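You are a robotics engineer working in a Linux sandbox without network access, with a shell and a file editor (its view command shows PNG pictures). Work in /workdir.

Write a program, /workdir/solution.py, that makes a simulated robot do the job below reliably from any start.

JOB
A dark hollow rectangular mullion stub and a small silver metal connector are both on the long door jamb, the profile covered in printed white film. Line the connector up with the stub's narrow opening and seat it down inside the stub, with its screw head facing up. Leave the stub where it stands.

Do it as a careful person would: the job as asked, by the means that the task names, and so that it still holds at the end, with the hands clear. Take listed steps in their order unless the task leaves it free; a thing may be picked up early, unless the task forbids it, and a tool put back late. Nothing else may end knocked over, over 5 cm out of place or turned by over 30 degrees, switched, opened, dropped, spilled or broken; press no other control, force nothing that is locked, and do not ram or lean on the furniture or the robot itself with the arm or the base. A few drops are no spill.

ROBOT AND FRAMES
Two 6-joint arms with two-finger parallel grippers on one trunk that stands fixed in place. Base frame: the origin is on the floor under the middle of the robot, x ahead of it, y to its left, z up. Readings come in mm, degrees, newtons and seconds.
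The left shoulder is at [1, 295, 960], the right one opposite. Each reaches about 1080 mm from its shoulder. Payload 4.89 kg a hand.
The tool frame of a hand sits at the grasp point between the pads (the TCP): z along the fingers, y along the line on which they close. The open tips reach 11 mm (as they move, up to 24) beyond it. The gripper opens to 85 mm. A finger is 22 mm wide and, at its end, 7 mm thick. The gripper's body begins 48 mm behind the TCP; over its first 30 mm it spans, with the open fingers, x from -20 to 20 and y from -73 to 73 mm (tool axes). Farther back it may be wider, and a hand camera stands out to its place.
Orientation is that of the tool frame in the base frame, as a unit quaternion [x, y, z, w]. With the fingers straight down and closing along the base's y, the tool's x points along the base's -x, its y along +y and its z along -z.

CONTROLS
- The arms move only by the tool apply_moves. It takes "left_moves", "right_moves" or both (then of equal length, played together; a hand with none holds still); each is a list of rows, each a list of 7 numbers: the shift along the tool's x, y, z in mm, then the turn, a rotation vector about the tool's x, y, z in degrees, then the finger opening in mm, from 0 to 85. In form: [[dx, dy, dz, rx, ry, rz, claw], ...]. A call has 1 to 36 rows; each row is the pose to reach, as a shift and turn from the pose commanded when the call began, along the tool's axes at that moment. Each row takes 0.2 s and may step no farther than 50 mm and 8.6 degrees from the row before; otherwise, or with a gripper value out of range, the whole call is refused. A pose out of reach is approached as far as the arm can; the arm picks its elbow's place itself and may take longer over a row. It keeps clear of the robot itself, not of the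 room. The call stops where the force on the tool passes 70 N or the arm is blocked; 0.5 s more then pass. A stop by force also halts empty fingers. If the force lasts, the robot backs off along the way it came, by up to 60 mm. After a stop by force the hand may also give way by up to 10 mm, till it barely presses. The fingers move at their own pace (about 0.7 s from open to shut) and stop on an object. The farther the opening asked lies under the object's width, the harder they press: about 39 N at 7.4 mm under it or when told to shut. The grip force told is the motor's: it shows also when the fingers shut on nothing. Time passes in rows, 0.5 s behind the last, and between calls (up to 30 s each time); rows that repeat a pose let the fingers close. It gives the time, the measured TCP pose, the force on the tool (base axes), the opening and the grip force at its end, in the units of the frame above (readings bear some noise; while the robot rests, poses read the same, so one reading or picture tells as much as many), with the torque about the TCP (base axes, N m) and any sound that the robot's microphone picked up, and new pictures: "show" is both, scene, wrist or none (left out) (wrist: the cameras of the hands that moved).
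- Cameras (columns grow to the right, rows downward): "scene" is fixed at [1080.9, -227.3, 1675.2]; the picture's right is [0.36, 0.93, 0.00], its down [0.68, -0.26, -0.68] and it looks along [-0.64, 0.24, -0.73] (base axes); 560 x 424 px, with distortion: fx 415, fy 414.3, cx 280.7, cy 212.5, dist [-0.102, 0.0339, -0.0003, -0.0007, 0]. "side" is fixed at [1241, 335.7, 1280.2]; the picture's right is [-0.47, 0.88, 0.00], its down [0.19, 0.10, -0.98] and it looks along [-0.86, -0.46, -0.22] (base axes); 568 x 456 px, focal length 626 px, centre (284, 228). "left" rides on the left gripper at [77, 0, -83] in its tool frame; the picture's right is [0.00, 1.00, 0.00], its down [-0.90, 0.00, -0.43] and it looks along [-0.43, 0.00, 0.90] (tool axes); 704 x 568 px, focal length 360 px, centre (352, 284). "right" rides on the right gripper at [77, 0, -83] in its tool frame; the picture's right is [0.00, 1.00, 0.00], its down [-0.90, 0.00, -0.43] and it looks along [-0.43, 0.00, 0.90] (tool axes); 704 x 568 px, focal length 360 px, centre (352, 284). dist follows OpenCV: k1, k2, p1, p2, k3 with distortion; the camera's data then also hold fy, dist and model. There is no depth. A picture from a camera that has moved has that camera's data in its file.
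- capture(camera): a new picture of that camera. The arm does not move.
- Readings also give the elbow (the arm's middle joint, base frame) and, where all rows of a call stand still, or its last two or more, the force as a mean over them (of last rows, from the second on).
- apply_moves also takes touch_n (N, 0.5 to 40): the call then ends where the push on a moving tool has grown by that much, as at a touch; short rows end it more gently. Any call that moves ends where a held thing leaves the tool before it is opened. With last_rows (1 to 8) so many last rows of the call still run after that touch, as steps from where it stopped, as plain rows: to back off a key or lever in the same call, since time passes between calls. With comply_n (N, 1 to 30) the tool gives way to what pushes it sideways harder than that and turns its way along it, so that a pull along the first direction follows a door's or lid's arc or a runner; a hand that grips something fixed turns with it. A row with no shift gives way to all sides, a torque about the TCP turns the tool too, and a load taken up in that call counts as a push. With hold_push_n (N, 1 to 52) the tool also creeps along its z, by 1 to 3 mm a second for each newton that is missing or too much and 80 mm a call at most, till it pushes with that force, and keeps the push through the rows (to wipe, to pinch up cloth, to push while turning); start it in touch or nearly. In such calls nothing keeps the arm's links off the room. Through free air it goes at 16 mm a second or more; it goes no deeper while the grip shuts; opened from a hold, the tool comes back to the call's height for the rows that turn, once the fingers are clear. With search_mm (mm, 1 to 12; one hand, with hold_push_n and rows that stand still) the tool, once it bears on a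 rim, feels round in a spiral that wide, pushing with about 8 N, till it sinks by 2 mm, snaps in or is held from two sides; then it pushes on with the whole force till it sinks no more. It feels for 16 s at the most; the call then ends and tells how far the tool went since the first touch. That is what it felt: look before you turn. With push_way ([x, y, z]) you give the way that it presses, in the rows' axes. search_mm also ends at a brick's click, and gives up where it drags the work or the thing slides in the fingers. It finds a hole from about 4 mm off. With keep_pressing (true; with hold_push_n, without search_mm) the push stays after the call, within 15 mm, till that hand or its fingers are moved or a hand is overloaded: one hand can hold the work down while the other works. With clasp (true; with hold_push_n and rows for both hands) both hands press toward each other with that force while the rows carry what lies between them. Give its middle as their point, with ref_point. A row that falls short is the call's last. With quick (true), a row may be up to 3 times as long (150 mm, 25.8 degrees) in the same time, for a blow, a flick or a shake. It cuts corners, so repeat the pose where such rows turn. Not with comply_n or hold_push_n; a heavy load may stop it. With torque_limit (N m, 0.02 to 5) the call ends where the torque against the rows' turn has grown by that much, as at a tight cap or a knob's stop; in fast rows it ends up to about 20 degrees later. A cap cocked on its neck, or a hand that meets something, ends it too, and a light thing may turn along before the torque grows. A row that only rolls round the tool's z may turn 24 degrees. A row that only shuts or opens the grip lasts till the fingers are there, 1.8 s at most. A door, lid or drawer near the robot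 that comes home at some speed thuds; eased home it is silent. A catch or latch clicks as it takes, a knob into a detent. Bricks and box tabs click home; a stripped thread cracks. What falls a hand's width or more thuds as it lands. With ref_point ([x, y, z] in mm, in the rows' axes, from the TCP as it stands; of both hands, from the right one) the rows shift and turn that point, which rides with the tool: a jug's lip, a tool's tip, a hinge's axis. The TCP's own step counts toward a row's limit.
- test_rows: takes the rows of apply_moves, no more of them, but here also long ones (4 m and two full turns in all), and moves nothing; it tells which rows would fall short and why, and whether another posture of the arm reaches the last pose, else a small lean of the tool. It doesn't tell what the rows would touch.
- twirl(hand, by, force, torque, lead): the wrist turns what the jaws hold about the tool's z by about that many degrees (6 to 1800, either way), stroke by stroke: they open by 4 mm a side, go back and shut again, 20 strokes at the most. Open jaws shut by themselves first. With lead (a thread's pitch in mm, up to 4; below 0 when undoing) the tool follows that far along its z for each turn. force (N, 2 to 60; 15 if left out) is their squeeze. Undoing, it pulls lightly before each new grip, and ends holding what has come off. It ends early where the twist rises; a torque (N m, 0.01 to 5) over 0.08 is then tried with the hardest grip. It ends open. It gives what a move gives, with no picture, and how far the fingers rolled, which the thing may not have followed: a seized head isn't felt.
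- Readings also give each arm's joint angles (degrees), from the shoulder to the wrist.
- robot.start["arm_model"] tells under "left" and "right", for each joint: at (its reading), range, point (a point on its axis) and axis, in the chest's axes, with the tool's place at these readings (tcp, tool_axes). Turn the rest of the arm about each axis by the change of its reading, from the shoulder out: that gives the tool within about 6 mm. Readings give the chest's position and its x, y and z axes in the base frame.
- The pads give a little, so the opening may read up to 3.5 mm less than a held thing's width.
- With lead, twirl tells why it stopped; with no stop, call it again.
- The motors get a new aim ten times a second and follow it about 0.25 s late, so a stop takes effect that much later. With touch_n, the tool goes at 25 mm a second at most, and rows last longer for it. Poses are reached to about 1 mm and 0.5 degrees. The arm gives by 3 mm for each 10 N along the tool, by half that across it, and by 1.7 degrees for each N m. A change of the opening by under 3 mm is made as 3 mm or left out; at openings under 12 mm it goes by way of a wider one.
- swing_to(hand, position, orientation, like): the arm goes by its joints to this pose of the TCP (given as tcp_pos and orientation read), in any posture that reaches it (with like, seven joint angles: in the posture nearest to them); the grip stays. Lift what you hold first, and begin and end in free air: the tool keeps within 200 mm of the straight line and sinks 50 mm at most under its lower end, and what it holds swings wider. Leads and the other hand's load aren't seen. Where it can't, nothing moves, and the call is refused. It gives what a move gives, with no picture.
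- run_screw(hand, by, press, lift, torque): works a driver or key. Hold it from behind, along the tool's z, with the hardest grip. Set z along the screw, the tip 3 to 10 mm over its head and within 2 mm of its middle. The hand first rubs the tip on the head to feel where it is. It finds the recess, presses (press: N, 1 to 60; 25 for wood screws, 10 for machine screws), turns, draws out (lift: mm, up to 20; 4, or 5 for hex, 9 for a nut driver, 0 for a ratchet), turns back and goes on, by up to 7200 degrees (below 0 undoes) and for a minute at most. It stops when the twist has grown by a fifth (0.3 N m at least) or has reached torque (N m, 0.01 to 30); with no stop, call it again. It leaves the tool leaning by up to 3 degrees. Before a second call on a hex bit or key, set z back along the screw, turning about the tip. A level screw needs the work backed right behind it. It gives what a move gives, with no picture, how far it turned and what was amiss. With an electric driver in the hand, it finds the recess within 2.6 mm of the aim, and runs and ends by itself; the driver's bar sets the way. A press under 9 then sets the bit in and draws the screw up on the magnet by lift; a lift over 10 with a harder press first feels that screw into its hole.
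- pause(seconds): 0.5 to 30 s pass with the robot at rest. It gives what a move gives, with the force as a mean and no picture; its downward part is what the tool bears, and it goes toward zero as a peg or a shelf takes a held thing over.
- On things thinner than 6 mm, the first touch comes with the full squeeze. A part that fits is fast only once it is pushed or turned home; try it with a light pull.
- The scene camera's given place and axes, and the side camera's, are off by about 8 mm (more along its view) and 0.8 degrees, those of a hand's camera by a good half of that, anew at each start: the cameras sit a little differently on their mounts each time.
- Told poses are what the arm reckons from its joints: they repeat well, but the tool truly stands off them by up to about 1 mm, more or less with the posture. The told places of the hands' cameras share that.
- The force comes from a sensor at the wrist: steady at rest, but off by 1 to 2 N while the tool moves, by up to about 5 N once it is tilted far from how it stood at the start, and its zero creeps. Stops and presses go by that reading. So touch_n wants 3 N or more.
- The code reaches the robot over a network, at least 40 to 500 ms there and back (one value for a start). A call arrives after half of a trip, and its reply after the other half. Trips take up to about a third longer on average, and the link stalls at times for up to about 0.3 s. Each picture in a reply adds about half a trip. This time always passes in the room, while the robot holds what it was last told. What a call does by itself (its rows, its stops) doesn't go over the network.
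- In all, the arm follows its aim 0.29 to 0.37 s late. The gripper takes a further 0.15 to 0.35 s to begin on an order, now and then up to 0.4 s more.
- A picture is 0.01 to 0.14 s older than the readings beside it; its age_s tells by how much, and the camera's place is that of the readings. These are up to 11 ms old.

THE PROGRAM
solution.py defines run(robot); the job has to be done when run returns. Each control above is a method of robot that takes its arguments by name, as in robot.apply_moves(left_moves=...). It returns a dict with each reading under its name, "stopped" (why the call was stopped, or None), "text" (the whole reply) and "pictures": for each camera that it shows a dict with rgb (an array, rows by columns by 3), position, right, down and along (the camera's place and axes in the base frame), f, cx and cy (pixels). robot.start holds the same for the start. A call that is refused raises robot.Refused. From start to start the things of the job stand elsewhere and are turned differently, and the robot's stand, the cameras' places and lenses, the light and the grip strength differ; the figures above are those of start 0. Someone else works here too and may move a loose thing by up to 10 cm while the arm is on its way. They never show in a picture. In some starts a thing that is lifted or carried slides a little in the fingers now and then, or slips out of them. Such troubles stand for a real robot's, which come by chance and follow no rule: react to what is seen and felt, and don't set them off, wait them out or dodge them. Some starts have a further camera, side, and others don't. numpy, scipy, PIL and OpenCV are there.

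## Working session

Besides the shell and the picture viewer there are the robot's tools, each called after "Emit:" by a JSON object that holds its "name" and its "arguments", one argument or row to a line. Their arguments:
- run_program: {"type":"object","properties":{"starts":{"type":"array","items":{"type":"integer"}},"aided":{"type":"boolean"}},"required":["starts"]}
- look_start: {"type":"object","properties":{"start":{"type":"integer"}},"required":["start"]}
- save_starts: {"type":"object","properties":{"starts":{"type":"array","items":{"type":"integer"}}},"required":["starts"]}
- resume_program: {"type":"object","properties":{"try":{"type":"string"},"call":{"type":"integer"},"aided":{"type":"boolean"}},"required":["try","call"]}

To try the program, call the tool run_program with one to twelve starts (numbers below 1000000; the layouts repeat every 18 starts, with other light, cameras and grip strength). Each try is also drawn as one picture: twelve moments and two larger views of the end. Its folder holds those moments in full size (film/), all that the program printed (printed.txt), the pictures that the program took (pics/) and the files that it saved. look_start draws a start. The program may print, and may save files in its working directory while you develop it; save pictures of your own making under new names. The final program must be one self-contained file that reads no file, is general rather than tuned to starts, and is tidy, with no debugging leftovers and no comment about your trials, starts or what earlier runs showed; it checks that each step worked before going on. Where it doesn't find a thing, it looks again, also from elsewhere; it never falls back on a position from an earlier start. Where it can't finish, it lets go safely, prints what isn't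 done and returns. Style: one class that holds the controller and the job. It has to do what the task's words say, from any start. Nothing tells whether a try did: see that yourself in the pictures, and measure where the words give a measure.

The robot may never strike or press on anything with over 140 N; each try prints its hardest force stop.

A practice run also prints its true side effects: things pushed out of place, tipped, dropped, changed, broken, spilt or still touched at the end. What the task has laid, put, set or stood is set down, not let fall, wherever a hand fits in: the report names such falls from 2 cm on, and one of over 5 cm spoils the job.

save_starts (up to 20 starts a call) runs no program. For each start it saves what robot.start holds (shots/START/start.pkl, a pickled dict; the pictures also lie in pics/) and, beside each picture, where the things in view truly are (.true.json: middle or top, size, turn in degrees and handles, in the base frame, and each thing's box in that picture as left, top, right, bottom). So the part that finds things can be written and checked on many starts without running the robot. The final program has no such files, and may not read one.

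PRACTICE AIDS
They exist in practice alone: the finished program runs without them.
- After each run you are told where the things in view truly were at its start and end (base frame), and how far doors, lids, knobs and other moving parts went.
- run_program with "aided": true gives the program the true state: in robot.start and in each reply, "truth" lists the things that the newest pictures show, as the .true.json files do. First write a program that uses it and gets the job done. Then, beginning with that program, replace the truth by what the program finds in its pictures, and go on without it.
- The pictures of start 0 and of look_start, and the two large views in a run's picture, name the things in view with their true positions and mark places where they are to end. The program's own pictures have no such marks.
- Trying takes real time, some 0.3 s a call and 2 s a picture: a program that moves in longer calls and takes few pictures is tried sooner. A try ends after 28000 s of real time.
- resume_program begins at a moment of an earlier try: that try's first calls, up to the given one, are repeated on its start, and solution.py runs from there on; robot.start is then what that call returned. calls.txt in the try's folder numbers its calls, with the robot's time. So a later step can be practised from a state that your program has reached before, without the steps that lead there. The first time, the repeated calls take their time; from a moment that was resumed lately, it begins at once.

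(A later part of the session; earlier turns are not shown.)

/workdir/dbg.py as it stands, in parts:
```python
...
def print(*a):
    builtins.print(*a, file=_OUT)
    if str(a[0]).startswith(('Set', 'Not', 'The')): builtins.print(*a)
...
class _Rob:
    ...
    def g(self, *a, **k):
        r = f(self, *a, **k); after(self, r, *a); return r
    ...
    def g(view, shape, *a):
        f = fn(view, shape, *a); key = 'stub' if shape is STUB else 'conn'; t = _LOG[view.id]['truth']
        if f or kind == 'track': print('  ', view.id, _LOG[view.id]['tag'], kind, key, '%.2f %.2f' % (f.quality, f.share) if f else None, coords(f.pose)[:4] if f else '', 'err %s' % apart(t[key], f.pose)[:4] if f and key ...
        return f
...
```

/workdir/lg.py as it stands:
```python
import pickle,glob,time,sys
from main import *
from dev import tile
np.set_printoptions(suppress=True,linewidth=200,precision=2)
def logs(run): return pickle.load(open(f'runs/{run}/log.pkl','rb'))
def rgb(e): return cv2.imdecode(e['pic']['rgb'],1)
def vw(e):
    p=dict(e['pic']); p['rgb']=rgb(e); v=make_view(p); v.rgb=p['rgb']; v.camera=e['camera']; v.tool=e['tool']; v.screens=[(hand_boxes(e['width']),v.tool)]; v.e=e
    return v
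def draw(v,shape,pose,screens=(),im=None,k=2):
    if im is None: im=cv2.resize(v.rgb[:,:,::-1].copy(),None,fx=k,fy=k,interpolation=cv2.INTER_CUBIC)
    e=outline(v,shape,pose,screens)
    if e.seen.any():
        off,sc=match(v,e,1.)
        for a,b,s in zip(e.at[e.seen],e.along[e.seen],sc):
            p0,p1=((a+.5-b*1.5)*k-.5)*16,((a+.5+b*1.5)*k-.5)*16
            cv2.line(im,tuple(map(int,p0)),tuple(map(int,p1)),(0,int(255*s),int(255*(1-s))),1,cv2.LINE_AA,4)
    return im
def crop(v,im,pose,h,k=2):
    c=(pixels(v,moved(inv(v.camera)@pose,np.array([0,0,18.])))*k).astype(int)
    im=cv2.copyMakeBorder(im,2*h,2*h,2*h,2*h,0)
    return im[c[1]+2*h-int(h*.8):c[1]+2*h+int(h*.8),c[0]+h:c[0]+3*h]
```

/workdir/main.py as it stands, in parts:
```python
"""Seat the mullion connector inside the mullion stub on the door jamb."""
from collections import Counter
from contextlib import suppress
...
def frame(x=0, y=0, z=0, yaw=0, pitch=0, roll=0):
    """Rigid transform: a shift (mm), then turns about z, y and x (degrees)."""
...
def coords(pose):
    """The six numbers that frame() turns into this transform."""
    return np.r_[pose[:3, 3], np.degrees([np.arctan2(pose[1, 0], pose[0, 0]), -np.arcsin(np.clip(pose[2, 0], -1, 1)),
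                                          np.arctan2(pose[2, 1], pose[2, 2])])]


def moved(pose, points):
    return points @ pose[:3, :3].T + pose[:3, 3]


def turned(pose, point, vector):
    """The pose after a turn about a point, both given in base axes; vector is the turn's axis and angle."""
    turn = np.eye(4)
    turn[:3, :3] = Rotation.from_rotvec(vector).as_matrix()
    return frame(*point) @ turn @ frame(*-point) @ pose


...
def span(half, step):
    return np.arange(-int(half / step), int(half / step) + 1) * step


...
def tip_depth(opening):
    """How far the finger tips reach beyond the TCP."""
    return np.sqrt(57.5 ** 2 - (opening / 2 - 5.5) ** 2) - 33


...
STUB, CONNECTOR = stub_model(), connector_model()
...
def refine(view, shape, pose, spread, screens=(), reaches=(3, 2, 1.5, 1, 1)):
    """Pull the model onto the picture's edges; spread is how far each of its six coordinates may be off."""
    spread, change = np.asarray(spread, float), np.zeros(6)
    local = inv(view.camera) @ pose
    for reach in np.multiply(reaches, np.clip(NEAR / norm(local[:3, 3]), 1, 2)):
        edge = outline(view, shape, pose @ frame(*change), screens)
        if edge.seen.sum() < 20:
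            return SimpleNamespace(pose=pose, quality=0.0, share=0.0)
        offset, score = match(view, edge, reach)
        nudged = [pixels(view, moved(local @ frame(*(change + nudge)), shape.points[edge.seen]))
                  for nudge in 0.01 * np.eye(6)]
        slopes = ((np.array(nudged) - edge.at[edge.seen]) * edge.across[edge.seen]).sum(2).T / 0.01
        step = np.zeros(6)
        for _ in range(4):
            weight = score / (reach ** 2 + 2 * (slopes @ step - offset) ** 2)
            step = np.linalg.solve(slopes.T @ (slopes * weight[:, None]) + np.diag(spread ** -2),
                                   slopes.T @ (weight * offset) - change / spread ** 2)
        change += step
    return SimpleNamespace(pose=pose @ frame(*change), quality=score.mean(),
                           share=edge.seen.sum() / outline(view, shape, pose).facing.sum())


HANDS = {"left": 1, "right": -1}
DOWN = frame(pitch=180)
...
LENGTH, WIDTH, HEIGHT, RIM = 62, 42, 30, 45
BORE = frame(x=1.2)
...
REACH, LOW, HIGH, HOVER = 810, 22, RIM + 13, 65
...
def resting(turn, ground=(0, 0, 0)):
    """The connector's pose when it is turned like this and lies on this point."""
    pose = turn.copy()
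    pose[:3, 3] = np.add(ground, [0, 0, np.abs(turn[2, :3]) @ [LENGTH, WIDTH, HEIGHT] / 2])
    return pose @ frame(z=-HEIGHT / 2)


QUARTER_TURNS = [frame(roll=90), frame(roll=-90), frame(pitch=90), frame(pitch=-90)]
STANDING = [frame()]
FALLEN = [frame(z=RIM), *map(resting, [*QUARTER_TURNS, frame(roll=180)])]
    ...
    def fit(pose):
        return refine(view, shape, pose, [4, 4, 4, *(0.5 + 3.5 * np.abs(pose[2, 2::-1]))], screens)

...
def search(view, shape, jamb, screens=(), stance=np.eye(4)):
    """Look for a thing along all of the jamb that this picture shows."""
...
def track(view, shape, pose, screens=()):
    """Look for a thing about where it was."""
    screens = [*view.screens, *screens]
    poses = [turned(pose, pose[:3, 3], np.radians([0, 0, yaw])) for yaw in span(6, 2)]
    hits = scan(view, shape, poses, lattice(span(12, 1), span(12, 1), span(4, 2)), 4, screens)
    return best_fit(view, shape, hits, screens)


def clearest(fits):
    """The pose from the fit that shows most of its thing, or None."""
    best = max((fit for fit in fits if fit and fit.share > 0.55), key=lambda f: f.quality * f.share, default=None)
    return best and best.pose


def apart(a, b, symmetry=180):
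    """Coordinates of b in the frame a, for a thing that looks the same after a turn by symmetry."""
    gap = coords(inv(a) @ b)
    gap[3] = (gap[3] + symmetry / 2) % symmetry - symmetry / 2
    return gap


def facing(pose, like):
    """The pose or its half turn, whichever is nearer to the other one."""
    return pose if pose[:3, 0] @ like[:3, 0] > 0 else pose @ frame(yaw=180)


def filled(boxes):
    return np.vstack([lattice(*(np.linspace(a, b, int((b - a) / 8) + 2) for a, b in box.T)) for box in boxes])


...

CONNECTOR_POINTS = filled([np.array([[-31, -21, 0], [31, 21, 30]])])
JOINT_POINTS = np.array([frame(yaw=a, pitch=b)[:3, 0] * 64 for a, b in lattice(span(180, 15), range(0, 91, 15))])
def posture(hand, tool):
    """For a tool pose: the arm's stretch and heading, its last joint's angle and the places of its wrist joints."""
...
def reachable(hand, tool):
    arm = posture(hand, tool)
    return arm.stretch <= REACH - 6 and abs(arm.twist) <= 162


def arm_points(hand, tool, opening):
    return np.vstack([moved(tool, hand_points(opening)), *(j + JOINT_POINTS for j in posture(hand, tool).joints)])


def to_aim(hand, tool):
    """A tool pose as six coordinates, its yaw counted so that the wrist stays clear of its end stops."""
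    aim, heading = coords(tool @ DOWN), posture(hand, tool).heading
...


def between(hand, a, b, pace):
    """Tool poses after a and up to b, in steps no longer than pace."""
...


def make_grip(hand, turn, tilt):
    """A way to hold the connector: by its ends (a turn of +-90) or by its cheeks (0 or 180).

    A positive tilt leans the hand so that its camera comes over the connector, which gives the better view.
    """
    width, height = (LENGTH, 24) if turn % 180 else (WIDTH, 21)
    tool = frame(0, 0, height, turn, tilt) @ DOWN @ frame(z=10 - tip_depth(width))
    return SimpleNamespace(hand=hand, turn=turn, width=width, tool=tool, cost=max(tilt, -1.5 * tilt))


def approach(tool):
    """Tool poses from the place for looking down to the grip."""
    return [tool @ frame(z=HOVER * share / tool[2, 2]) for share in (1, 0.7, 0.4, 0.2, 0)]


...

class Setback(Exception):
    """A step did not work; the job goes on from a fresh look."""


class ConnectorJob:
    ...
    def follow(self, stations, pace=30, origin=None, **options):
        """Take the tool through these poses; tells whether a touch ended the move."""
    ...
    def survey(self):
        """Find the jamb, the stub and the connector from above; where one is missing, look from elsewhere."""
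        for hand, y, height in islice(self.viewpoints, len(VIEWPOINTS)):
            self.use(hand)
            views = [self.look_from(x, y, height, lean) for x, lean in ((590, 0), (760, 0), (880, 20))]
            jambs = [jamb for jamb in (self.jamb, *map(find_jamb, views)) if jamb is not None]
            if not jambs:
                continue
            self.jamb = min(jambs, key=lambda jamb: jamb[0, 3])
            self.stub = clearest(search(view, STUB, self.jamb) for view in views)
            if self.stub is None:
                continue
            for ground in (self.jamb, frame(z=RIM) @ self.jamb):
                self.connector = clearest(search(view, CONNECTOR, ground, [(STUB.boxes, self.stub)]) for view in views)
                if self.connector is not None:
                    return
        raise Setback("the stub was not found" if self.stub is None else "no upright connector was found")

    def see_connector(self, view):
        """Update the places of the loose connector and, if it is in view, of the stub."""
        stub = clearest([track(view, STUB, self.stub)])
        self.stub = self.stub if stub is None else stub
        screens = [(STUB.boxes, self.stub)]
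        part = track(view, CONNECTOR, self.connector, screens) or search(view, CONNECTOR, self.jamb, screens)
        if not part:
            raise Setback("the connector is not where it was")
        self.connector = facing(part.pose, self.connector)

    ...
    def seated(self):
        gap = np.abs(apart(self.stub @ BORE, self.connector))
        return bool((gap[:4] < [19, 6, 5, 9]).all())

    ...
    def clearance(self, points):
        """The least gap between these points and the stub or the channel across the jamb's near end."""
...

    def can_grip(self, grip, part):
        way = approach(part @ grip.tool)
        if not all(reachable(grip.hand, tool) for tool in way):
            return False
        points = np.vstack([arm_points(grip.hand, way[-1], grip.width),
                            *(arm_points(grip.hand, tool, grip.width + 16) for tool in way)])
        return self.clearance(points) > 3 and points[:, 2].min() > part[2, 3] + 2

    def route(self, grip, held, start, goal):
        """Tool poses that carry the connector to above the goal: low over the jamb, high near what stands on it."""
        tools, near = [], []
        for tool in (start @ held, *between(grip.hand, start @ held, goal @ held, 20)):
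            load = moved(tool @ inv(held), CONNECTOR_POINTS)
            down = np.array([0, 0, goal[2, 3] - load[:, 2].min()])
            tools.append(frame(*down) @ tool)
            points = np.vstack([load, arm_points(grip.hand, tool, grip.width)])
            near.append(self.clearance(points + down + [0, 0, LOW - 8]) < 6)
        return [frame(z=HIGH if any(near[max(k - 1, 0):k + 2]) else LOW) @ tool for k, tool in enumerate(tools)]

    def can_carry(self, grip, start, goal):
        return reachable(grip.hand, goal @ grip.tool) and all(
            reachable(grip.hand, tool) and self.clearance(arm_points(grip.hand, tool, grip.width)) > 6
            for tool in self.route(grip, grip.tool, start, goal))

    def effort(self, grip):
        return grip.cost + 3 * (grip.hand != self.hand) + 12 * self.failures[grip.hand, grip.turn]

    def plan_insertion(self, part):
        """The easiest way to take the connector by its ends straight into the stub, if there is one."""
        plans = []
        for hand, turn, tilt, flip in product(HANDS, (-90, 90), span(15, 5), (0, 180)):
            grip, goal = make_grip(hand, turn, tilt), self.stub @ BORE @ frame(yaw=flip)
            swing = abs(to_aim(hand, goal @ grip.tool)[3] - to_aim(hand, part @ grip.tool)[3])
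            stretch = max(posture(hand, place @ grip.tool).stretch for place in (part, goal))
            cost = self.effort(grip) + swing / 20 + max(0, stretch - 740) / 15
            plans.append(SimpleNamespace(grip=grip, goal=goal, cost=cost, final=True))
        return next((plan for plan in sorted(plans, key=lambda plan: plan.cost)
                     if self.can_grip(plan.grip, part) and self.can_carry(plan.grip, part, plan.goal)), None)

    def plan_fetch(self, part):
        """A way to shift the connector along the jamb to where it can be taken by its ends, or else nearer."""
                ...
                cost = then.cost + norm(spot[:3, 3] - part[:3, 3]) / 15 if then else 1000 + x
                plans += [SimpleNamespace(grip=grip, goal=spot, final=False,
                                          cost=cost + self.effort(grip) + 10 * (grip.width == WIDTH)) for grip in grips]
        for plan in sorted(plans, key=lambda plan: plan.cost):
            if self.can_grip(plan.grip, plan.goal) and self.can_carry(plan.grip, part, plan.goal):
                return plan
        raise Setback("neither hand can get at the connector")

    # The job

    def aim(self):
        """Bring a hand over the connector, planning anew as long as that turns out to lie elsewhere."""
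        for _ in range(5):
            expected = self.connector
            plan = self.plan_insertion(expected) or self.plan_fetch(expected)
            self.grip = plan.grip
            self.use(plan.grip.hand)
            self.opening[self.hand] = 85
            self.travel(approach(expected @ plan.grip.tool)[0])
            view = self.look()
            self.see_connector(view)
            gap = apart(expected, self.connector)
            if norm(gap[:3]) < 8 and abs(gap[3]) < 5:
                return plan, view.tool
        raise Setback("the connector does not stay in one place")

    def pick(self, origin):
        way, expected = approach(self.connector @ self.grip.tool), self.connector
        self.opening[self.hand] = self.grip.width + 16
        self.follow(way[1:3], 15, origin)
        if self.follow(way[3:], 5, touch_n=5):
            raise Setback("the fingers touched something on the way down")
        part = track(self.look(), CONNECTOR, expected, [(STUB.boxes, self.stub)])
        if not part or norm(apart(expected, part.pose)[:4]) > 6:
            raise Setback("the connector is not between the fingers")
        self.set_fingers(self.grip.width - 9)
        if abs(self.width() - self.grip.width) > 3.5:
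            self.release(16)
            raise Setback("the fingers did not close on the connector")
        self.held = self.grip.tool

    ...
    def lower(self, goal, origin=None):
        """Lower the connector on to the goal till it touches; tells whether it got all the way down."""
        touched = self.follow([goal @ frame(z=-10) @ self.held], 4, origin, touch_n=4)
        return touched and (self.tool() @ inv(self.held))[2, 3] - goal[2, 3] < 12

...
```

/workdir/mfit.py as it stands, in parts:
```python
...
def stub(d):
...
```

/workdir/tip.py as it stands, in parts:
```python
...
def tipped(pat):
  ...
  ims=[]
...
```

```bash
cd /workdir && export OMP_NUM_THREADS=1 && python - <<'E'
s=open('main.py').read()
s=s.replace("return SimpleNamespace(pose=pose, quality=0.0, share=0.0)","return SimpleNamespace(pose=pose, quality=0.0, count=0, share=0.0)")
s=s.replace("quality=score.mean(),\n","quality=score.mean(), count=len(score),\n")
open('main.py','w').write(s)
E
cat > ev4.py <<'E'
from tip import *
def show(name,V,S,jamb,P):
    scr=[(STUB.boxes,S)]; R=[]
    for k,st in enumerate(STANDING+FALLEN):
        for v in V:
            f=search(v,CONNECTOR,jamb,scr,st)
            if not f: continue
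            F=[refine(w,CONNECTOR,f.pose,[2,2,2,1,1,1],w.screens+scr) for w in V]
            ok=norm(apart(P,f.pose)[:3])<7 and norm(apart(P,f.pose)[3:])<10
            R.append((sum(g.count*(g.quality-.4) for g in F),ok,k,[(g.count,round(float(g.quality),2)) for g in F]))
    R.sort(key=lambda r:-r[0])
    t=[r for r in R if r[1]][:1]; f=[r for r in R if not r[1]][:1]
    print(name,*['%s %.0f st%d %s'%('TRUE' if r[1] else 'false',r[0],r[2],r[3]) for r in t+f])
if sys.argv[1]=='t':
  for run,E,P,S in tipped('014'): show(run[9:],[vw(e) for e in E[:2]],S,E[0]['jamb'],P)
else:
  for run in sorted(glob.glob('runs/013*'))[:5]:
    L=logs(run[5:]); show(run[9:],[vw(e) for e in L[:3]],L[3]['stub'],L[3]['jamb'],L[3]['conn'])
E
python ev4.py t & python ev4.py u > /tmp/u.txt; wait; cat /tmp/u.txt
```

```text
start10 TRUE 80 st3 [(164, 0.68), (126, 0.67)] false 17 st6 [(74, 0.59), (65, 0.45)]
start22 TRUE 49 st4 [(73, 0.65), (112, 0.68)] false 11 st5 [(119, 0.69), (193, 0.28)]
start24 TRUE 54 st2 [(107, 0.71), (118, 0.57)] false -5 st5 [(75, 0.52), (109, 0.27)]
start27 TRUE 72 st2 [(132, 0.73), (118, 0.64)] false -8 st4 [(111, 0.55), (116, 0.19)]
start4 TRUE 68 st4 [(128, 0.67), (107, 0.71)] false 14 st6 [(82, 0.43), (60, 0.6)]
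start6 TRUE 56 st2 [(95, 0.68), (114, 0.66)] false -7 st4 [(70, 0.11), (126, 0.5)]
start9 TRUE 55 st6 [(126, 0.71), (86, 0.57)] false -24 st5 [(74, 0.56), (117, 0.1)]
start58 TRUE 127 st0 [(229, 0.73), (184, 0.68), (0, 0.0)] false 23 st6 [(136, 0.52), (79, 0.49), (0, 0.0)]
start60 TRUE 138 st0 [(0, 0.0), (243, 0.71), (225, 0.68)] false 24 st6 [(0, 0.0), (0, 0.0), (129, 0.59)]
start61 TRUE 111 st0 [(0, 0.0), (235, 0.67), (191, 0.64)] false 8 st6 [(0, 0.0), (134, 0.51), (83, 0.32)]
start63 TRUE 125 st0 [(0, 0.0), (241, 0.68), (176, 0.73)] false 17 st6 [(0, 0.0), (134, 0.52), (68, 0.42)]
start64 TRUE 143 st0 [(230, 0.72), (181, 0.7), (68, 0.64)] false 4 st6 [(0, 0.0), (134, 0.5), (117, 0.31)]
```

```bash
cd /workdir && export OMP_NUM_THREADS=1 && python - <<'E'
s=open('main.py').read()
def rep(a,b):
    global s
    assert s.count(a)==1,(s.count(a),a)
    s=s.replace(a,b)
def block(a,b,new):
    global s
    i=s.index(a); j=s.index(b,i); s=s[:i]+new+s[j:]
block('def clearest','def apart','''def locate(views, shape, jamb, screens=(), stances=STANDING):
    """The pose of a thing that these pictures together bear out best, or None."""
    def evidence(pose):
        fits = [refine(view, shape, pose, [2, 2, 2, 1, 1, 1], [*view.screens, *screens]) for view in views]
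        return sum(fit.count * (fit.quality - 0.4) for fit in fits)

    found = [search(view, shape, jamb, screens, stance) for view, stance in product(views, stances)]
    best = max((fit.pose for fit in found if fit), key=evidence, default=None)
    return best if best is not None and evidence(best) > 32 else None


''')
block('def make_grip','def approach','''def make_grip(hand, turn, tilt, depth=10):
    """A way to hold the connector: by its ends (a turn of +-90) or by its cheeks (0 or 180)."""
    width, rise = (LENGTH, 9) if turn % 180 else (WIDTH, 6)
    aim = frame(0, 0, HEIGHT / 2 + (rise if abs(tilt) <= 90 else -rise), turn, tilt)
    return SimpleNamespace(hand=hand, turn=turn, width=width, tool=aim @ DOWN @ frame(z=depth - tip_depth(width)))


END_GRIPS = [make_grip(*choice) for choice in product(HANDS, (-90, 90), span(15, 5))]
ALL_GRIPS = [make_grip(*choice) for choice in product(HANDS, (-90, 0, 90, 180), span(145, 5))]
TIP_GRIPS = [make_grip(*choice, depth=-19) for choice in product(HANDS, (0, 180), (-90, 90))]


''')
rep('''    arm = posture(hand, tool)
    return arm.stretch <= REACH - 6 and abs(arm.twist) <= 162
''','''    """Whether the arm gets to this pose, with the fingers closing level and leaning by no more than it can."""
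    if tool[2, 2] > -0.55 or abs(tool[2, 1]) > 0.2:
        return False
    arm = posture(hand, tool)
    return arm.stretch <= REACH - 6 and abs(arm.twist) <= 162
''')
rep('''CONNECTOR_POINTS = filled([np.array([[-31, -21, 0], [31, 21, 30]])])''','''CONNECTOR_POINTS = filled([np.array([[-LENGTH / 2, -WIDTH / 2, 0], [LENGTH / 2, WIDTH / 2, HEIGHT]])])''')
rep('''            self.stub = clearest(search(view, STUB, self.jamb) for view in views)
''','''            self.stub = locate(views, STUB, self.jamb)
''')
block("            for ground in (self.jamb, frame(z=RIM)","    def see_connector",'''            for stances in (STANDING, FALLEN):
                self.connector = locate(views, CONNECTOR, self.jamb, [(STUB.boxes, self.stub)], stances)
                if self.connector is not None:
                    return
        raise Setback("the stub was not found" if self.stub is None else "the connector was not found")

''')
rep('''        stub = clearest([track(view, STUB, self.stub)])
        self.stub = self.stub if stub is None else stub
''','''        stub = track(view, STUB, self.stub)
        if stub and stub.share > 0.55:
            self.stub = stub.pose
''')
rep('''        return bool((gap[:4] < [19, 6, 5, 9]).all())''','''        return bool((gap < [19, 6, 5, 9, 5, 5]).all())''')
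block("    def can_grip","    # The job",'''    def can_grip(self, grip, part):
        tool = part @ grip.tool
        if not (reachable(grip.hand, tool) and reachable(grip.hand, approach(tool)[0])):
            return False
        points = np.vstack([arm_points(grip.hand, tool, grip.width),
                            *(arm_points(grip.hand, station, grip.width + 16) for station in approach(tool))])
        return self.clearance(points) > 3 and points[:, 2].min() > moved(part, CONNECTOR_POINTS)[:, 2].min() + 2

    def route(self, grip, held, start, goal):
        """Tool poses that carry the connector to above the goal: low over the jamb, high near what stands on it."""
        tools, near = [], []
        for tool in (start @ held, *between(grip.hand, start @ held, goal @ held, 20)):
            load = moved(tool @ inv(held), CONNECTOR_POINTS)
            down = np.array([0, 0, self.stub[2, 3] - load[:, 2].min()])
            tools.append(frame(*down) @ tool)
            points = np.vstack([load, arm_points(grip.hand, tool, grip.width)])
            near.append(self.clearance(points + down + [0, 0, LOW - 8]) < 6)
        return [frame(z=HIGH if any(near[max(k - 1, 0):k + 2]) else LOW) @ tool for k, tool in enumerate(tools)]

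    def can_carry(self, grip, start, goal):
        return reachable(grip.hand, goal @ grip.tool) and all(
            reachable(grip.hand, tool) and self.clearance(arm_points(grip.hand, tool, grip.width)) > 3
            for tool in self.route(grip, grip.tool, start, goal))

    def effort(self, grip, start, goal):
        """What speaks against a carry: a leaning hand, most of all with its camera low; turning; stretching."""
        a, b = (to_aim(grip.hand, place @ grip.tool) for place in (start, goal))
        stretch = max(posture(grip.hand, place @ grip.tool).stretch for place in (start, goal))
        return (max(a[4], -1.5 * a[4]) + abs(b[3] - a[3]) / 20 + norm(b[:2] - a[:2]) / 8 + max(0, stretch - 740) / 15
                + 10 * (grip.width == WIDTH) + 3 * (grip.hand != self.hand) + 12 * self.failures[grip.hand, grip.turn])

    def plan_insertion(self, part):
        """The easiest way to take the connector by its ends straight into the stub, if there is one."""
        plans = [Plan(self.effort(grip, part, goal), grip, goal, final=True)
                 for grip, goal in product(END_GRIPS, (self.stub @ BORE, self.stub @ BORE @ frame(yaw=180)))
                 if reachable(grip.hand, part @ grip.tool)]
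        return next((plan for plan in sorted(plans, key=lambda plan: plan.cost)
                     if self.can_grip(plan.grip, part) and self.can_carry(plan.grip, part, plan.goal)), None)

    def remaining(self, part):
        """A measure of the work that is left when the connector lies there."""
        plan = self.plan_insertion(part)
        hemmed_in = self.clearance(moved(part, CONNECTOR_POINTS)) < 5
        return plan.cost if plan else 1000 * (2 - part[2, 2]) + part[0, 3] + 500 * hemmed_in

    def plan_shift(self, part):
        """A way to set the connector down on the jamb where it is more upright, nearer or easier to take."""
        grips = [grip for grip in ALL_GRIPS + TIP_GRIPS * (abs(part[2, 0]) > 0.9) if self.can_grip(grip, part)]
        turns = [facing(self.stub, part)] if part[2, 2] > 0.9 else [part @ turn for turn in QUARTER_TURNS]
        plans, work = [], self.remaining(part)
        for x, turn in product(range(60, 520, 20), [part, *turns]):
            spot = resting(turn, moved(self.jamb, np.array([x, 0, 0])))
            if self.clearance(moved(spot, CONNECTOR_POINTS)) > 15 and (left := self.remaining(spot)) < work - 25:
                plans += [Plan(left + self.effort(grip, part, spot), grip, spot, final=False)
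                          for grip in grips if reachable(grip.hand, spot @ grip.tool)]
        for plan in sorted(plans, key=lambda plan: plan.cost):
            if self.can_grip(plan.grip, plan.goal) and self.can_carry(plan.grip, part, plan.goal):
                return plan
        raise Setback("neither hand can get at the connector")

''')
rep('self.plan_fetch(expected)','self.plan_shift(expected)')
rep('if norm(gap[:3]) < 8 and abs(gap[3]) < 5:','if norm(gap[:3]) < 8 and norm(gap[3:]) < 5:')
rep('norm(apart(expected, part.pose)[:4]) > 6','norm(apart(expected, part.pose)) > 6')
rep('self.follow([goal @ frame(z=-10) @ self.held]','self.follow([frame(z=-10) @ goal @ self.held]')
rep('from collections import Counter','from collections import Counter, namedtuple')
rep('''class Setback(Exception):''','''Plan = namedtuple("Plan", "cost grip goal final")


class Setback(Exception):''')
open('main.py','w').write(s)
E
cat > tp.py <<'E'
from main import *
import time,pickle,sys
np.set_printoptions(suppress=True,linewidth=200,precision=0)
class R: start={}
L=pickle.load(open('lay.pkl','rb'))
def go(b,c,e):
    J=ConnectorJob(R); J.hand='right'; J.stub=frame(*b[:2],975,b[2]); J.jamb=frame(e[0],e[1],975)
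    part=frame(*c[:2],975,c[2]) if len(c)==3 else c; s=''; t0=time.process_time()
    for _ in range(6):
        try: p=J.plan_insertion(part) or J.plan_shift(part)
        except Setback as e: s+=' FAIL'; break
        s+=' | %s%d/%d/%d -> %s up%d'%(p.grip.hand[0],p.grip.width,round(coords(part@p.grip.tool@DOWN)[4]),round(coords(p.goal@p.grip.tool@DOWN)[4]),coords(p.goal)[[0,1,3]],round(p.goal[2,2])); J.hand=p.grip.hand
        if p.final: break
        part=p.goal
    return s+' %.1f'%(time.process_time()-t0)
if __name__=='__main__':
  if len(sys.argv)>1:
    from tip import tipped
    np.set_printoptions(precision=0)
    for run,E,P,S in tipped('014'):
        P=turned(P,moved(P,np.array([0,0,15])),np.cross(P[:3,:3]@np.round(P[2,:3]),[0,0,1]))
        print(run,go(coords(S)[[0,1,3]],P,L[int(run.split('start')[1])%18][2]))
  else:
    for k in sorted(L): print(k,L[k][1],go(*L[k]))
E
python tp.py & python tp.py t > /tmp/u.txt; wait; cat /tmp/u.txt
```

```text
0 [825.0, -8.0, 79.0]  | r62/-10/-10 -> [600.  15. 108.] up1 0.0Traceback (most recent call last):
  File "/workdir/tp.py", line 22, in <module>
    print(run,go(coords(S)[[0,1,3]],P,L[int(run.split('start')[1])%18][2]))
              ~~^^^^^^^^^^^^^^^^^^^^^^^^^^^^^^^^^^^^^^^^^^^^^^^^^^^^^^^^^^
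  File "/workdir/tp.py", line 10, in go
    try: p=J.plan_insertion(part) or J.plan_shift(part)
                                     ~~~~~~~~~~~~^^^^^^
  File "/workdir/main.py", line 668, in plan_shift
    grips = [grip for grip in ALL_GRIPS + TIP_GRIPS * (abs(part[2, 0]) > 0.9) if self.can_grip(grip, part)]
                                          ~~~~~~~~~~^~~~~~~~~~~~~~~~~~~~~~~~~
TypeError: can't multiply sequence by non-int of type 'numpy.bool'
Traceback (most recent call last):
  File "/workdir/tp.py", line 24, in <module>
    for k in sorted(L): print(k,L[k][1],go(*L[k]))
                                        ~~^^^^^^^
  File "/workdir/tp.py", line 10, in go
    try: p=J.plan_insertion(part) or J.plan_shift(part)
                                     ~~~~~~~~~~~~^^^^^^
  File "/workdir/main.py", line 668, in plan_shift
    grips = [grip for grip in ALL_GRIPS + TIP_GRIPS * (abs(part[2, 0]) > 0.9) if self.can_grip(grip, part)]
                                          ~~~~~~~~~~^~~~~~~~~~~~~~~~~~~~~~~~~
TypeError: can't multiply sequence by non-int of type 'numpy.bool'
```

```bash
cd /workdir && export OMP_NUM_THREADS=1 && python - <<'E'
s=open('main.py').read()
s=s.replace("ALL_GRIPS + TIP_GRIPS * (abs(part[2, 0]) > 0.9) if","ALL_GRIPS + TIP_GRIPS if")
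open('main.py','w').write(s)
E
python tp.py & python tp.py t > /tmp/u.txt; wait; cat /tmp/u.txt
```

```text
0 [825.0, -8.0, 79.0]  | r62/-10/-10 -> [600.  15. 108.] up1 0.0
1 [991.0, 3.0, 43.0]  | l62/45/45 -> [774.   0.  -0.] up1 | l62/0/0 -> [649. -30.  -0.] up1 0.5
2 [902.0, -10.0, 172.0]  | r42/25/25 -> [724.   0. 133.] up1 | r62/0/0 -> [581. -28. 133.] up1 0.8
3 [882.0, 16.0, 139.0]  | r62/20/20 -> [734.   0. 139.] up1 | r62/0/0 -> [613.   7.  78.] up1 0.9
4 [736.0, -28.0, 17.0]  | r62/0/0 -> [590.  10. -26.] up1 0.0
5 [953.0, -59.0, 81.0]  | r62/30/30 -> [744. -50.  74.] up1 | r62/0/0 -> [600. -37.  74.] up1 0.7
6 [905.0, 41.0, -116.0]  | l62/-15/-15 -> [698.  60. -73.] up1 0.0
7 [902.0, -39.0, -157.0]  | r42/-15/-15 -> [844. -50. -96.] up1 | r62/10/10 -> [747. -51. -96.] up1 0.6
8 [900.0, -27.0, 166.0]  | r42/20/20 -> [764.   0. 159.] up1 | r62/0/0 -> [632.  -5. 159.] up1 0.5
9 [878.0, -36.0, -27.0]  | r62/-15/-15 -> [737. -35. -75.] up1 0.0
10 [751.0, -49.0, -21.0]  | r62/0/0 -> [632. -33.  34.] up1 0.0
11 [975.0, 47.0, -146.0]  | l62/35/35 -> [ 704.   50. -133.] up1 | l62/0/0 -> [ 589.   39. -133.] up1 0.6
12 [759.0, -12.0, -84.0]  | r62/0/0 -> [544.  22. -91.] up1 0.0
13 [940.0, 3.0, -85.0]  | l62/30/30 -> [814.   0. -85.] up1 | l62/10/10 -> [704.  18.   1.] up1 0.3
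14 [960.0, 79.0, -83.0]  | l62/30/30 -> [724.  50. -83.] up1 | l62/10/10 -> [839.  60.  24.] up1 2.3
15 [946.0, 69.0, 122.0]  | l42/30/30 -> [774.  50. 122.] up1 | l62/0/0 -> [ 650.   56. -148.] up1 0.5
16 [968.0, 10.0, 103.0]  | l62/45/45 -> [764.   0. 103.] up1 | l62/0/0 -> [ 641.    4. -173.] up1 0.4
17 [959.0, 38.0, -11.0]  | r42/50/50 -> [784.   0. -11.] up1 | r62/5/5 -> [610. -20.  -0.] up1 0.8
runs/014_start10  FAIL 0.4
runs/014_start22  | r42/0/0 -> [696. -13.   0.] up0 | l42/45/-45 -> [ 744.   -0. -122.] up1 | l62/0/0 -> [590.  10. 153.] up1 0.8
runs/014_start24  | l62/0/0 -> [ 569.   53. -102.] up0 FAIL 0.5
runs/014_start27  FAIL 0.3
runs/014_start4  | r42/0/0 -> [696. -13.   0.] up0 | l42/45/-45 -> [ 744.   -0. -122.] up1 | l62/0/0 -> [587.   5. 151.] up1 0.8
runs/014_start6  | l62/0/0 -> [570.  44. -65.] up0 FAIL 0.6
runs/014_start9  | l62/35/35 -> [604. -50. -61.] up-1 | r42/-35/55 -> [617. -37. -61.] up0 | r42/45/-45 -> [644. -50. 119.] up1 | r62/0/0 -> [737. -35. 105.] up1 0.8
```

```bash
cd /workdir && export OMP_NUM_THREADS=1 && python - <<'E'
s=open('main.py').read()
def rep(a,b):
    global s
    assert s.count(a)==1,(s.count(a),a)
    s=s.replace(a,b)
def block(a,b,new):
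    global s
    i=s.index(a); j=s.index(b,i); s=s[:i]+new+s[j:]
block("END_GRIPS =","def approach",'''def grips(turns, tilts, depth=10):
    return [make_grip(hand, turn, tilt, depth) for hand, turn, tilt in product(HANDS, turns, tilts)]


SIDES = (-90, 0, 90, 180)
INSERTING_GRIPS = grips((-90, 90), span(15, 5))
UPRIGHT_GRIPS = grips(SIDES, span(55, 5))
INVERTED_GRIPS = grips(SIDES, (-140, -130, 130, 140))
SHIFTING_GRIPS = grips(SIDES, (-90, 90, 180)) + grips((0, 180), (-90, 90), depth=-19)


''')
block("    def remaining","    # The job",'''    def remaining(self, part):
        """A measure of the work that is left when the connector lies there."""
        if plan := self.plan_insertion(part):
            return plan.cost
        if part[2, 2] > 0.9:
            return 200 + part[0, 3]
        return 2000 * (2 - part[2, 2]) - 1000 * any(self.can_grip(grip, part) for grip in UPRIGHT_GRIPS + INVERTED_GRIPS
                                                    if (grip.tool[2, 2] < 0) == (part[2, 2] > -0.9))

    def plan_shift(self, part):
        """A way to set the connector down on the jamb where it is more upright, nearer or easier to take."""
        usable = [grip for grip in UPRIGHT_GRIPS + INVERTED_GRIPS + SHIFTING_GRIPS if self.can_grip(grip, part)]
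        turns = [part] + [part @ turn for turn in QUARTER_TURNS if (part @ turn)[2, 2] > part[2, 2] + 0.5]
        plans, work = [], self.remaining(part)
        for x, yaw, turn in product(range(60, 520, 25), range(0, 360, 30), turns):
            spot = resting(frame(yaw=yaw) @ turn, moved(self.jamb, np.array([x, 0, 0])))
            options = [grip for grip in usable if reachable(grip.hand, spot @ grip.tool)]
            if options and self.clearance(moved(spot, CONNECTOR_POINTS)) > 15 and (left := self.remaining(spot)) < work - 25:
                plans += [Plan(left + self.effort(grip, part, spot), grip, spot, final=False) for grip in options]
        for plan in sorted(plans, key=lambda plan: plan.cost):
            if self.can_grip(plan.grip, plan.goal) and self.can_carry(plan.grip, part, plan.goal):
                return plan
        raise Setback("neither hand can get at the connector")

''')
rep("product(END_GRIPS,","product(INSERTING_GRIPS,")
open('main.py','w').write(s)
E
python tp.py & python tp.py t > /tmp/u.txt; wait; cat /tmp/u.txt
```

```text
0 [825.0, -8.0, 79.0]  | r62/-10/-10 -> [600.  15. 108.] up1 0.0
1 [991.0, 3.0, 43.0]  | l62/45/45 -> [759.   0. -17.] up1 | l62/0/0 -> [649. -30.  -0.] up1 1.1
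2 [902.0, -10.0, 172.0]  | r42/25/25 -> [709.   0. 142.] up1 | r62/0/0 -> [581. -28. 133.] up1 3.0
3 [882.0, 16.0, 139.0]  | r62/20/20 -> [734.   0. 139.] up1 | r62/0/0 -> [613.   7.  78.] up1 2.4
4 [736.0, -28.0, 17.0]  | r62/0/0 -> [590.  10. -26.] up1 0.0
5 [953.0, -59.0, 81.0]  | r62/30/30 -> [759. -50.  81.] up1 | r62/0/0 -> [600. -37.  74.] up1 2.8
6 [905.0, 41.0, -116.0]  | l62/-15/-15 -> [698.  60. -73.] up1 0.0
7 [902.0, -39.0, -157.0]  | r42/-15/-15 -> [859. -50. -97.] up1 | r62/10/10 -> [747. -51. -96.] up1 2.0
8 [900.0, -27.0, 166.0]  | r62/25/25 -> [759.   0. 136.] up1 | r62/0/0 -> [632.  -5. 159.] up1 1.7
9 [878.0, -36.0, -27.0]  | r62/-15/-15 -> [737. -35. -75.] up1 0.0
10 [751.0, -49.0, -21.0]  | r62/0/0 -> [632. -33.  34.] up1 0.0
11 [975.0, 47.0, -146.0]  | l62/35/35 -> [ 734.   50. -146.] up1 | l62/0/0 -> [ 589.   39. -133.] up1 1.7
12 [759.0, -12.0, -84.0]  | r62/0/0 -> [544.  22. -91.] up1 0.0
13 [940.0, 3.0, -85.0]  | l62/30/30 -> [809.   0. -85.] up1 | l62/5/5 -> [704.  18.   1.] up1 0.8
14 [960.0, 79.0, -83.0]  | l62/30/30 -> [734.  50. -83.] up1 | l62/10/10 -> [839.  60.  24.] up1 10.3
15 [946.0, 69.0, 122.0]  | l42/30/30 -> [784.  50.  62.] up1 | l62/0/0 -> [650.  56.  32.] up1 1.6
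16 [968.0, 10.0, 103.0]  | l62/45/45 -> [809.   0. 133.] up1 | r62/5/5 -> [ 641.    4. -173.] up1 1.8
17 [959.0, 38.0, -11.0]  | l42/-30/-30 -> [759.   0. -41.] up1 | l62/0/0 -> [610. -20.  -0.] up1 1.6
runs/014_start10  FAIL 0.1
runs/014_start22  | r42/0/0 -> [722.  -8.   0.] up0 FAIL 2.4
runs/014_start24  | l62/0/0 -> [781.  35. -12.] up0 | l62/45/-45 -> [609.  50. -12.] up1 | l62/0/0 -> [698.  60. -73.] up1 3.7
runs/014_start27  FAIL 0.0
runs/014_start4  | r42/0/0 -> [722.  -8.   0.] up0 | r42/-35/55 -> [709.  -0. -62.] up1 | r62/0/0 -> [587.   5. -29.] up1 3.1
runs/014_start6  | l62/0/0 -> [808.  35.  -5.] up0 | l62/45/-45 -> [609.  50.  -5.] up1 | l62/0/0 -> [698.  60. -73.] up1 4.2
runs/014_start9  FAIL 1.0
```

```bash
cd /workdir && export OMP_NUM_THREADS=1 && python - <<'E'
s=open('main.py').read()
def rep(a,b):
    global s
    assert s.count(a)==1,(s.count(a),a)
    s=s.replace(a,b)
def block(a,b,new):
    global s
    i=s.index(a); j=s.index(b,i); s=s[:i]+new+s[j:]
block("def make_grip","def approach",'''def grips(turns, tilts, depth=10):
    """Ways to hold the connector: by its ends (a turn of +-90) or its cheeks (0 or 180), tilted against its z."""
    for hand, turn, tilt in product(HANDS, turns, tilts):
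        width, rise = (LENGTH, 9) if turn % 180 else (WIDTH, 6)
        aim = frame(0, 0, HEIGHT / 2 + (rise if abs(tilt) <= 90 else -rise), turn, tilt)
        yield Grip(hand, turn, tilt, width, aim @ DOWN @ frame(z=depth - tip_depth(width)))


Grip = namedtuple("Grip", "hand turn tilt width tool")
Plan = namedtuple("Plan", "cost grip goal final")
GRIPS = [*grips((-90, 0, 90, 180), range(-175, 181, 5)), *grips((0, 180), (-90, 90), depth=-19)]
INSERTING_GRIPS = [grip for grip in GRIPS if grip.width == LENGTH and abs(grip.tilt) <= 15]


''')
rep('''Plan = namedtuple("Plan", "cost grip goal final")


class Setback''','class Setback')
block("        return 2000 * (2 - part[2, 2])","    def plan_shift",'''        rolling = (grip for grip in GRIPS if abs(grip.tilt) == (45 if part[2, 2] > -0.9 else 135))
        return 2000 * (2 - part[2, 2]) - 1000 * any(self.can_grip(grip, part) for grip in rolling)

''')
rep("UPRIGHT_GRIPS + INVERTED_GRIPS + SHIFTING_GRIPS if","GRIPS if")
open('main.py','w').write(s)
E
python tp.py t; cat > tp2.py <<'E'
from tp import *
rng=np.random.default_rng(int(sys.argv[1]))
for n in range(int(sys.argv[2])):
    k=rng.integers(18); b,c,e=L[k]; S=frame(*b[:2],975,b[2])
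    J=ConnectorJob(R); J.stub=S; J.jamb=frame(e[0],e[1],975)
    while 1:
        t=[frame(roll=90),frame(roll=-90),frame(roll=90),frame(pitch=90),frame(roll=180),frame()][rng.integers(6)]
        P=resting(frame(yaw=b[2]+rng.normal(0,25))@t,[b[0]+rng.uniform(50,130),e[1]+rng.uniform(-35,35),975])
        if J.clearance(moved(P,CONNECTOR_POINTS))>1: break
    print(k,P[2,:3],round(J.clearance(moved(P,CONNECTOR_POINTS))),P[:2,3],go(b,P,e))
E
python tp2.py 1 12 & python tp2.py 2 12 > /tmp/u.txt; wait; cat /tmp/u.txt
```

```text
runs/014_start10  FAIL 0.2
runs/014_start22  | r42/0/0 -> [724.  -1.   0.] up0 | r42/45/-45 -> [709.  -0. -62.] up1 | r62/0/0 -> [590.  10. -27.] up1 2.9
runs/014_start24  | l62/0/0 -> [781.  35. -12.] up0 | l62/45/-45 -> [609.  50. -12.] up1 | l62/0/0 -> [698.  60. -73.] up1 2.3
runs/014_start27  FAIL 0.1
runs/014_start4  | r42/0/0 -> [724.  -1.   0.] up0 | r42/45/-45 -> [709.  -0. -62.] up1 | r62/0/0 -> [587.   5. -29.] up1 2.7
runs/014_start6  | l62/0/0 -> [808.  35.  -5.] up0 | l62/45/-45 -> [609.  50.  -5.] up1 | l62/0/0 -> [698.  60. -73.] up1 2.8
runs/014_start9  FAIL 1.4
8 [-1.  0.  0.] 4 [678.  32.]  | r42/0/0 -> [ 772.    7. -150.] up0 | l42/45/-45 -> [759.   0. -90.] up1 | l62/0/0 -> [632.  -5. -21.] up1 1.7
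4 [ 0. -1.  0.] 22 [711.   8.]  | l62/55/55 -> [738.  14. 165.] up0 | r62/45/-45 -> [ 734.   -0. -135.] up1 | r62/0/0 -> [590.  10. 154.] up1 2.9
11 [-1.  0.  0.] 23 [690.  40.]  | l42/45/-45 -> [734.  50.  54.] up1 | l62/0/0 -> [589.  39.  47.] up1 2.1
14 [0. 1. 0.] 14 [938.  42.]  FAIL 0.0
17 [0. 0. 1.] 39 [739.   1.]  | r62/0/0 -> [610. -20. 180.] up1 0.0
4 [ 0. -1.  0.] 19 [715.  17.]  | r62/0/0 -> [ 707.   15. -174.] up0 | r62/45/-45 -> [734.  -0. -24.] up1 | r62/0/0 -> [590.  10. -26.] up1 3.4
2 [ 0.  0. -1.] 29 [674.  -3.]  | l62/50/-40 -> [701. -13. 150.] up0 | l62/45/-45 -> [709.  -0. 150.] up1 | l62/0/0 -> [581. -28. 133.] up1 4.8
16 [0. 1. 0.] 24 [756.  21.]  FAIL 0.2
1 [ 0. -1.  0.] 10 [712.  37.]  | r62/0/0 -> [ 784.   15. -179.] up0 | r62/50/-40 -> [ 784.   -0. -119.] up1 | r62/5/5 -> [649. -30. 180.] up1 2.8
1 [0. 1. 0.] 30 [774.  11.]  | l62/45/-45 -> [784.  -0.  -8.] up1 | l62/5/5 -> [649. -30.  -0.] up1 2.0
3 [0. 0. 1.] 18 [685. -35.]  | r62/0/0 -> [ 613.    7. -102.] up1 0.0
15 [0. 0. 1.] 22 [768.  35.]  | l62/0/0 -> [ 650.   56. -148.] up1 0.0
15 [ 0. -1.  0.] 42 [761.  36.]  FAIL 4.4
6 [-1.  0.  0.] 29 [792.  40.]  | r42/-40/50 -> [609.  50.  93.] up1 | r62/0/0 -> [698.  60. 107.] up1 2.9
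4 [0. 1. 0.] 12 [692. -22.]  FAIL 0.2
0 [ 0. -1.  0.] 38 [703.  37.]  | r62/0/0 -> [749.   2.  99.] up0 | l62/45/-45 -> [709.   0. 159.] up1 | l62/0/0 -> [600.  15. 108.] up1 3.3
15 [ 0.  0. -1.] 22 [775.  48.]  | l42/45/-45 -> [765.  64. -50.] up0 | l42/45/-45 -> [759.  50.  67.] up1 | l62/0/0 -> [650.  56.  32.] up1 3.4
10 [ 0.  0. -1.] 1 [691. -71.]  FAIL 0.4
8 [0. 0. 1.] 15 [749.  10.]  | r42/0/0 -> [759.   0.   6.] up1 | r62/0/0 -> [632.  -5. -21.] up1 2.1
8 [0. 1. 0.] 21 [735.  39.]  | r62/0/0 -> [758.  15.   5.] up0 | r62/45/-45 -> [784.  -0.  65.] up1 | r62/5/5 -> [632.  -5. -21.] up1 2.6
3 [0. 1. 0.] 49 [727.  22.]  | r62/0/0 -> [749.  -2. -96.] up0 | r62/45/-45 -> [ 709.    0. -156.] up1 | r62/0/0 -> [ 613.    7. -102.] up1 4.3
7 [0. 1. 0.] 27 [810. -43.]  | r62/5/5 -> [674. -47. -80.] up0 | l62/45/-45 -> [634. -50. -20.] up1 | l62/0/0 -> [747. -51. -96.] up1 2.5
1 [-1.  0.  0.] 44 [782.  -7.]  | l42/45/-45 -> [ 759.    0. -116.] up1 | l62/0/0 -> [649. -30. 180.] up1 1.6
8 [ 0.  0. -1.] 8 [742.  -6.]  | r62/0/0 -> [759.   0.  68.] up-1 | l42/45/-45 -> [770.   6.  42.] up0 | l42/-5/-5 -> [782.  15. -18.] up0 | r42/45/-45 -> [784.   0. 128.] up1 | r62/-5/-5 -> [632.  -5. 159.] up1 6.0
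```

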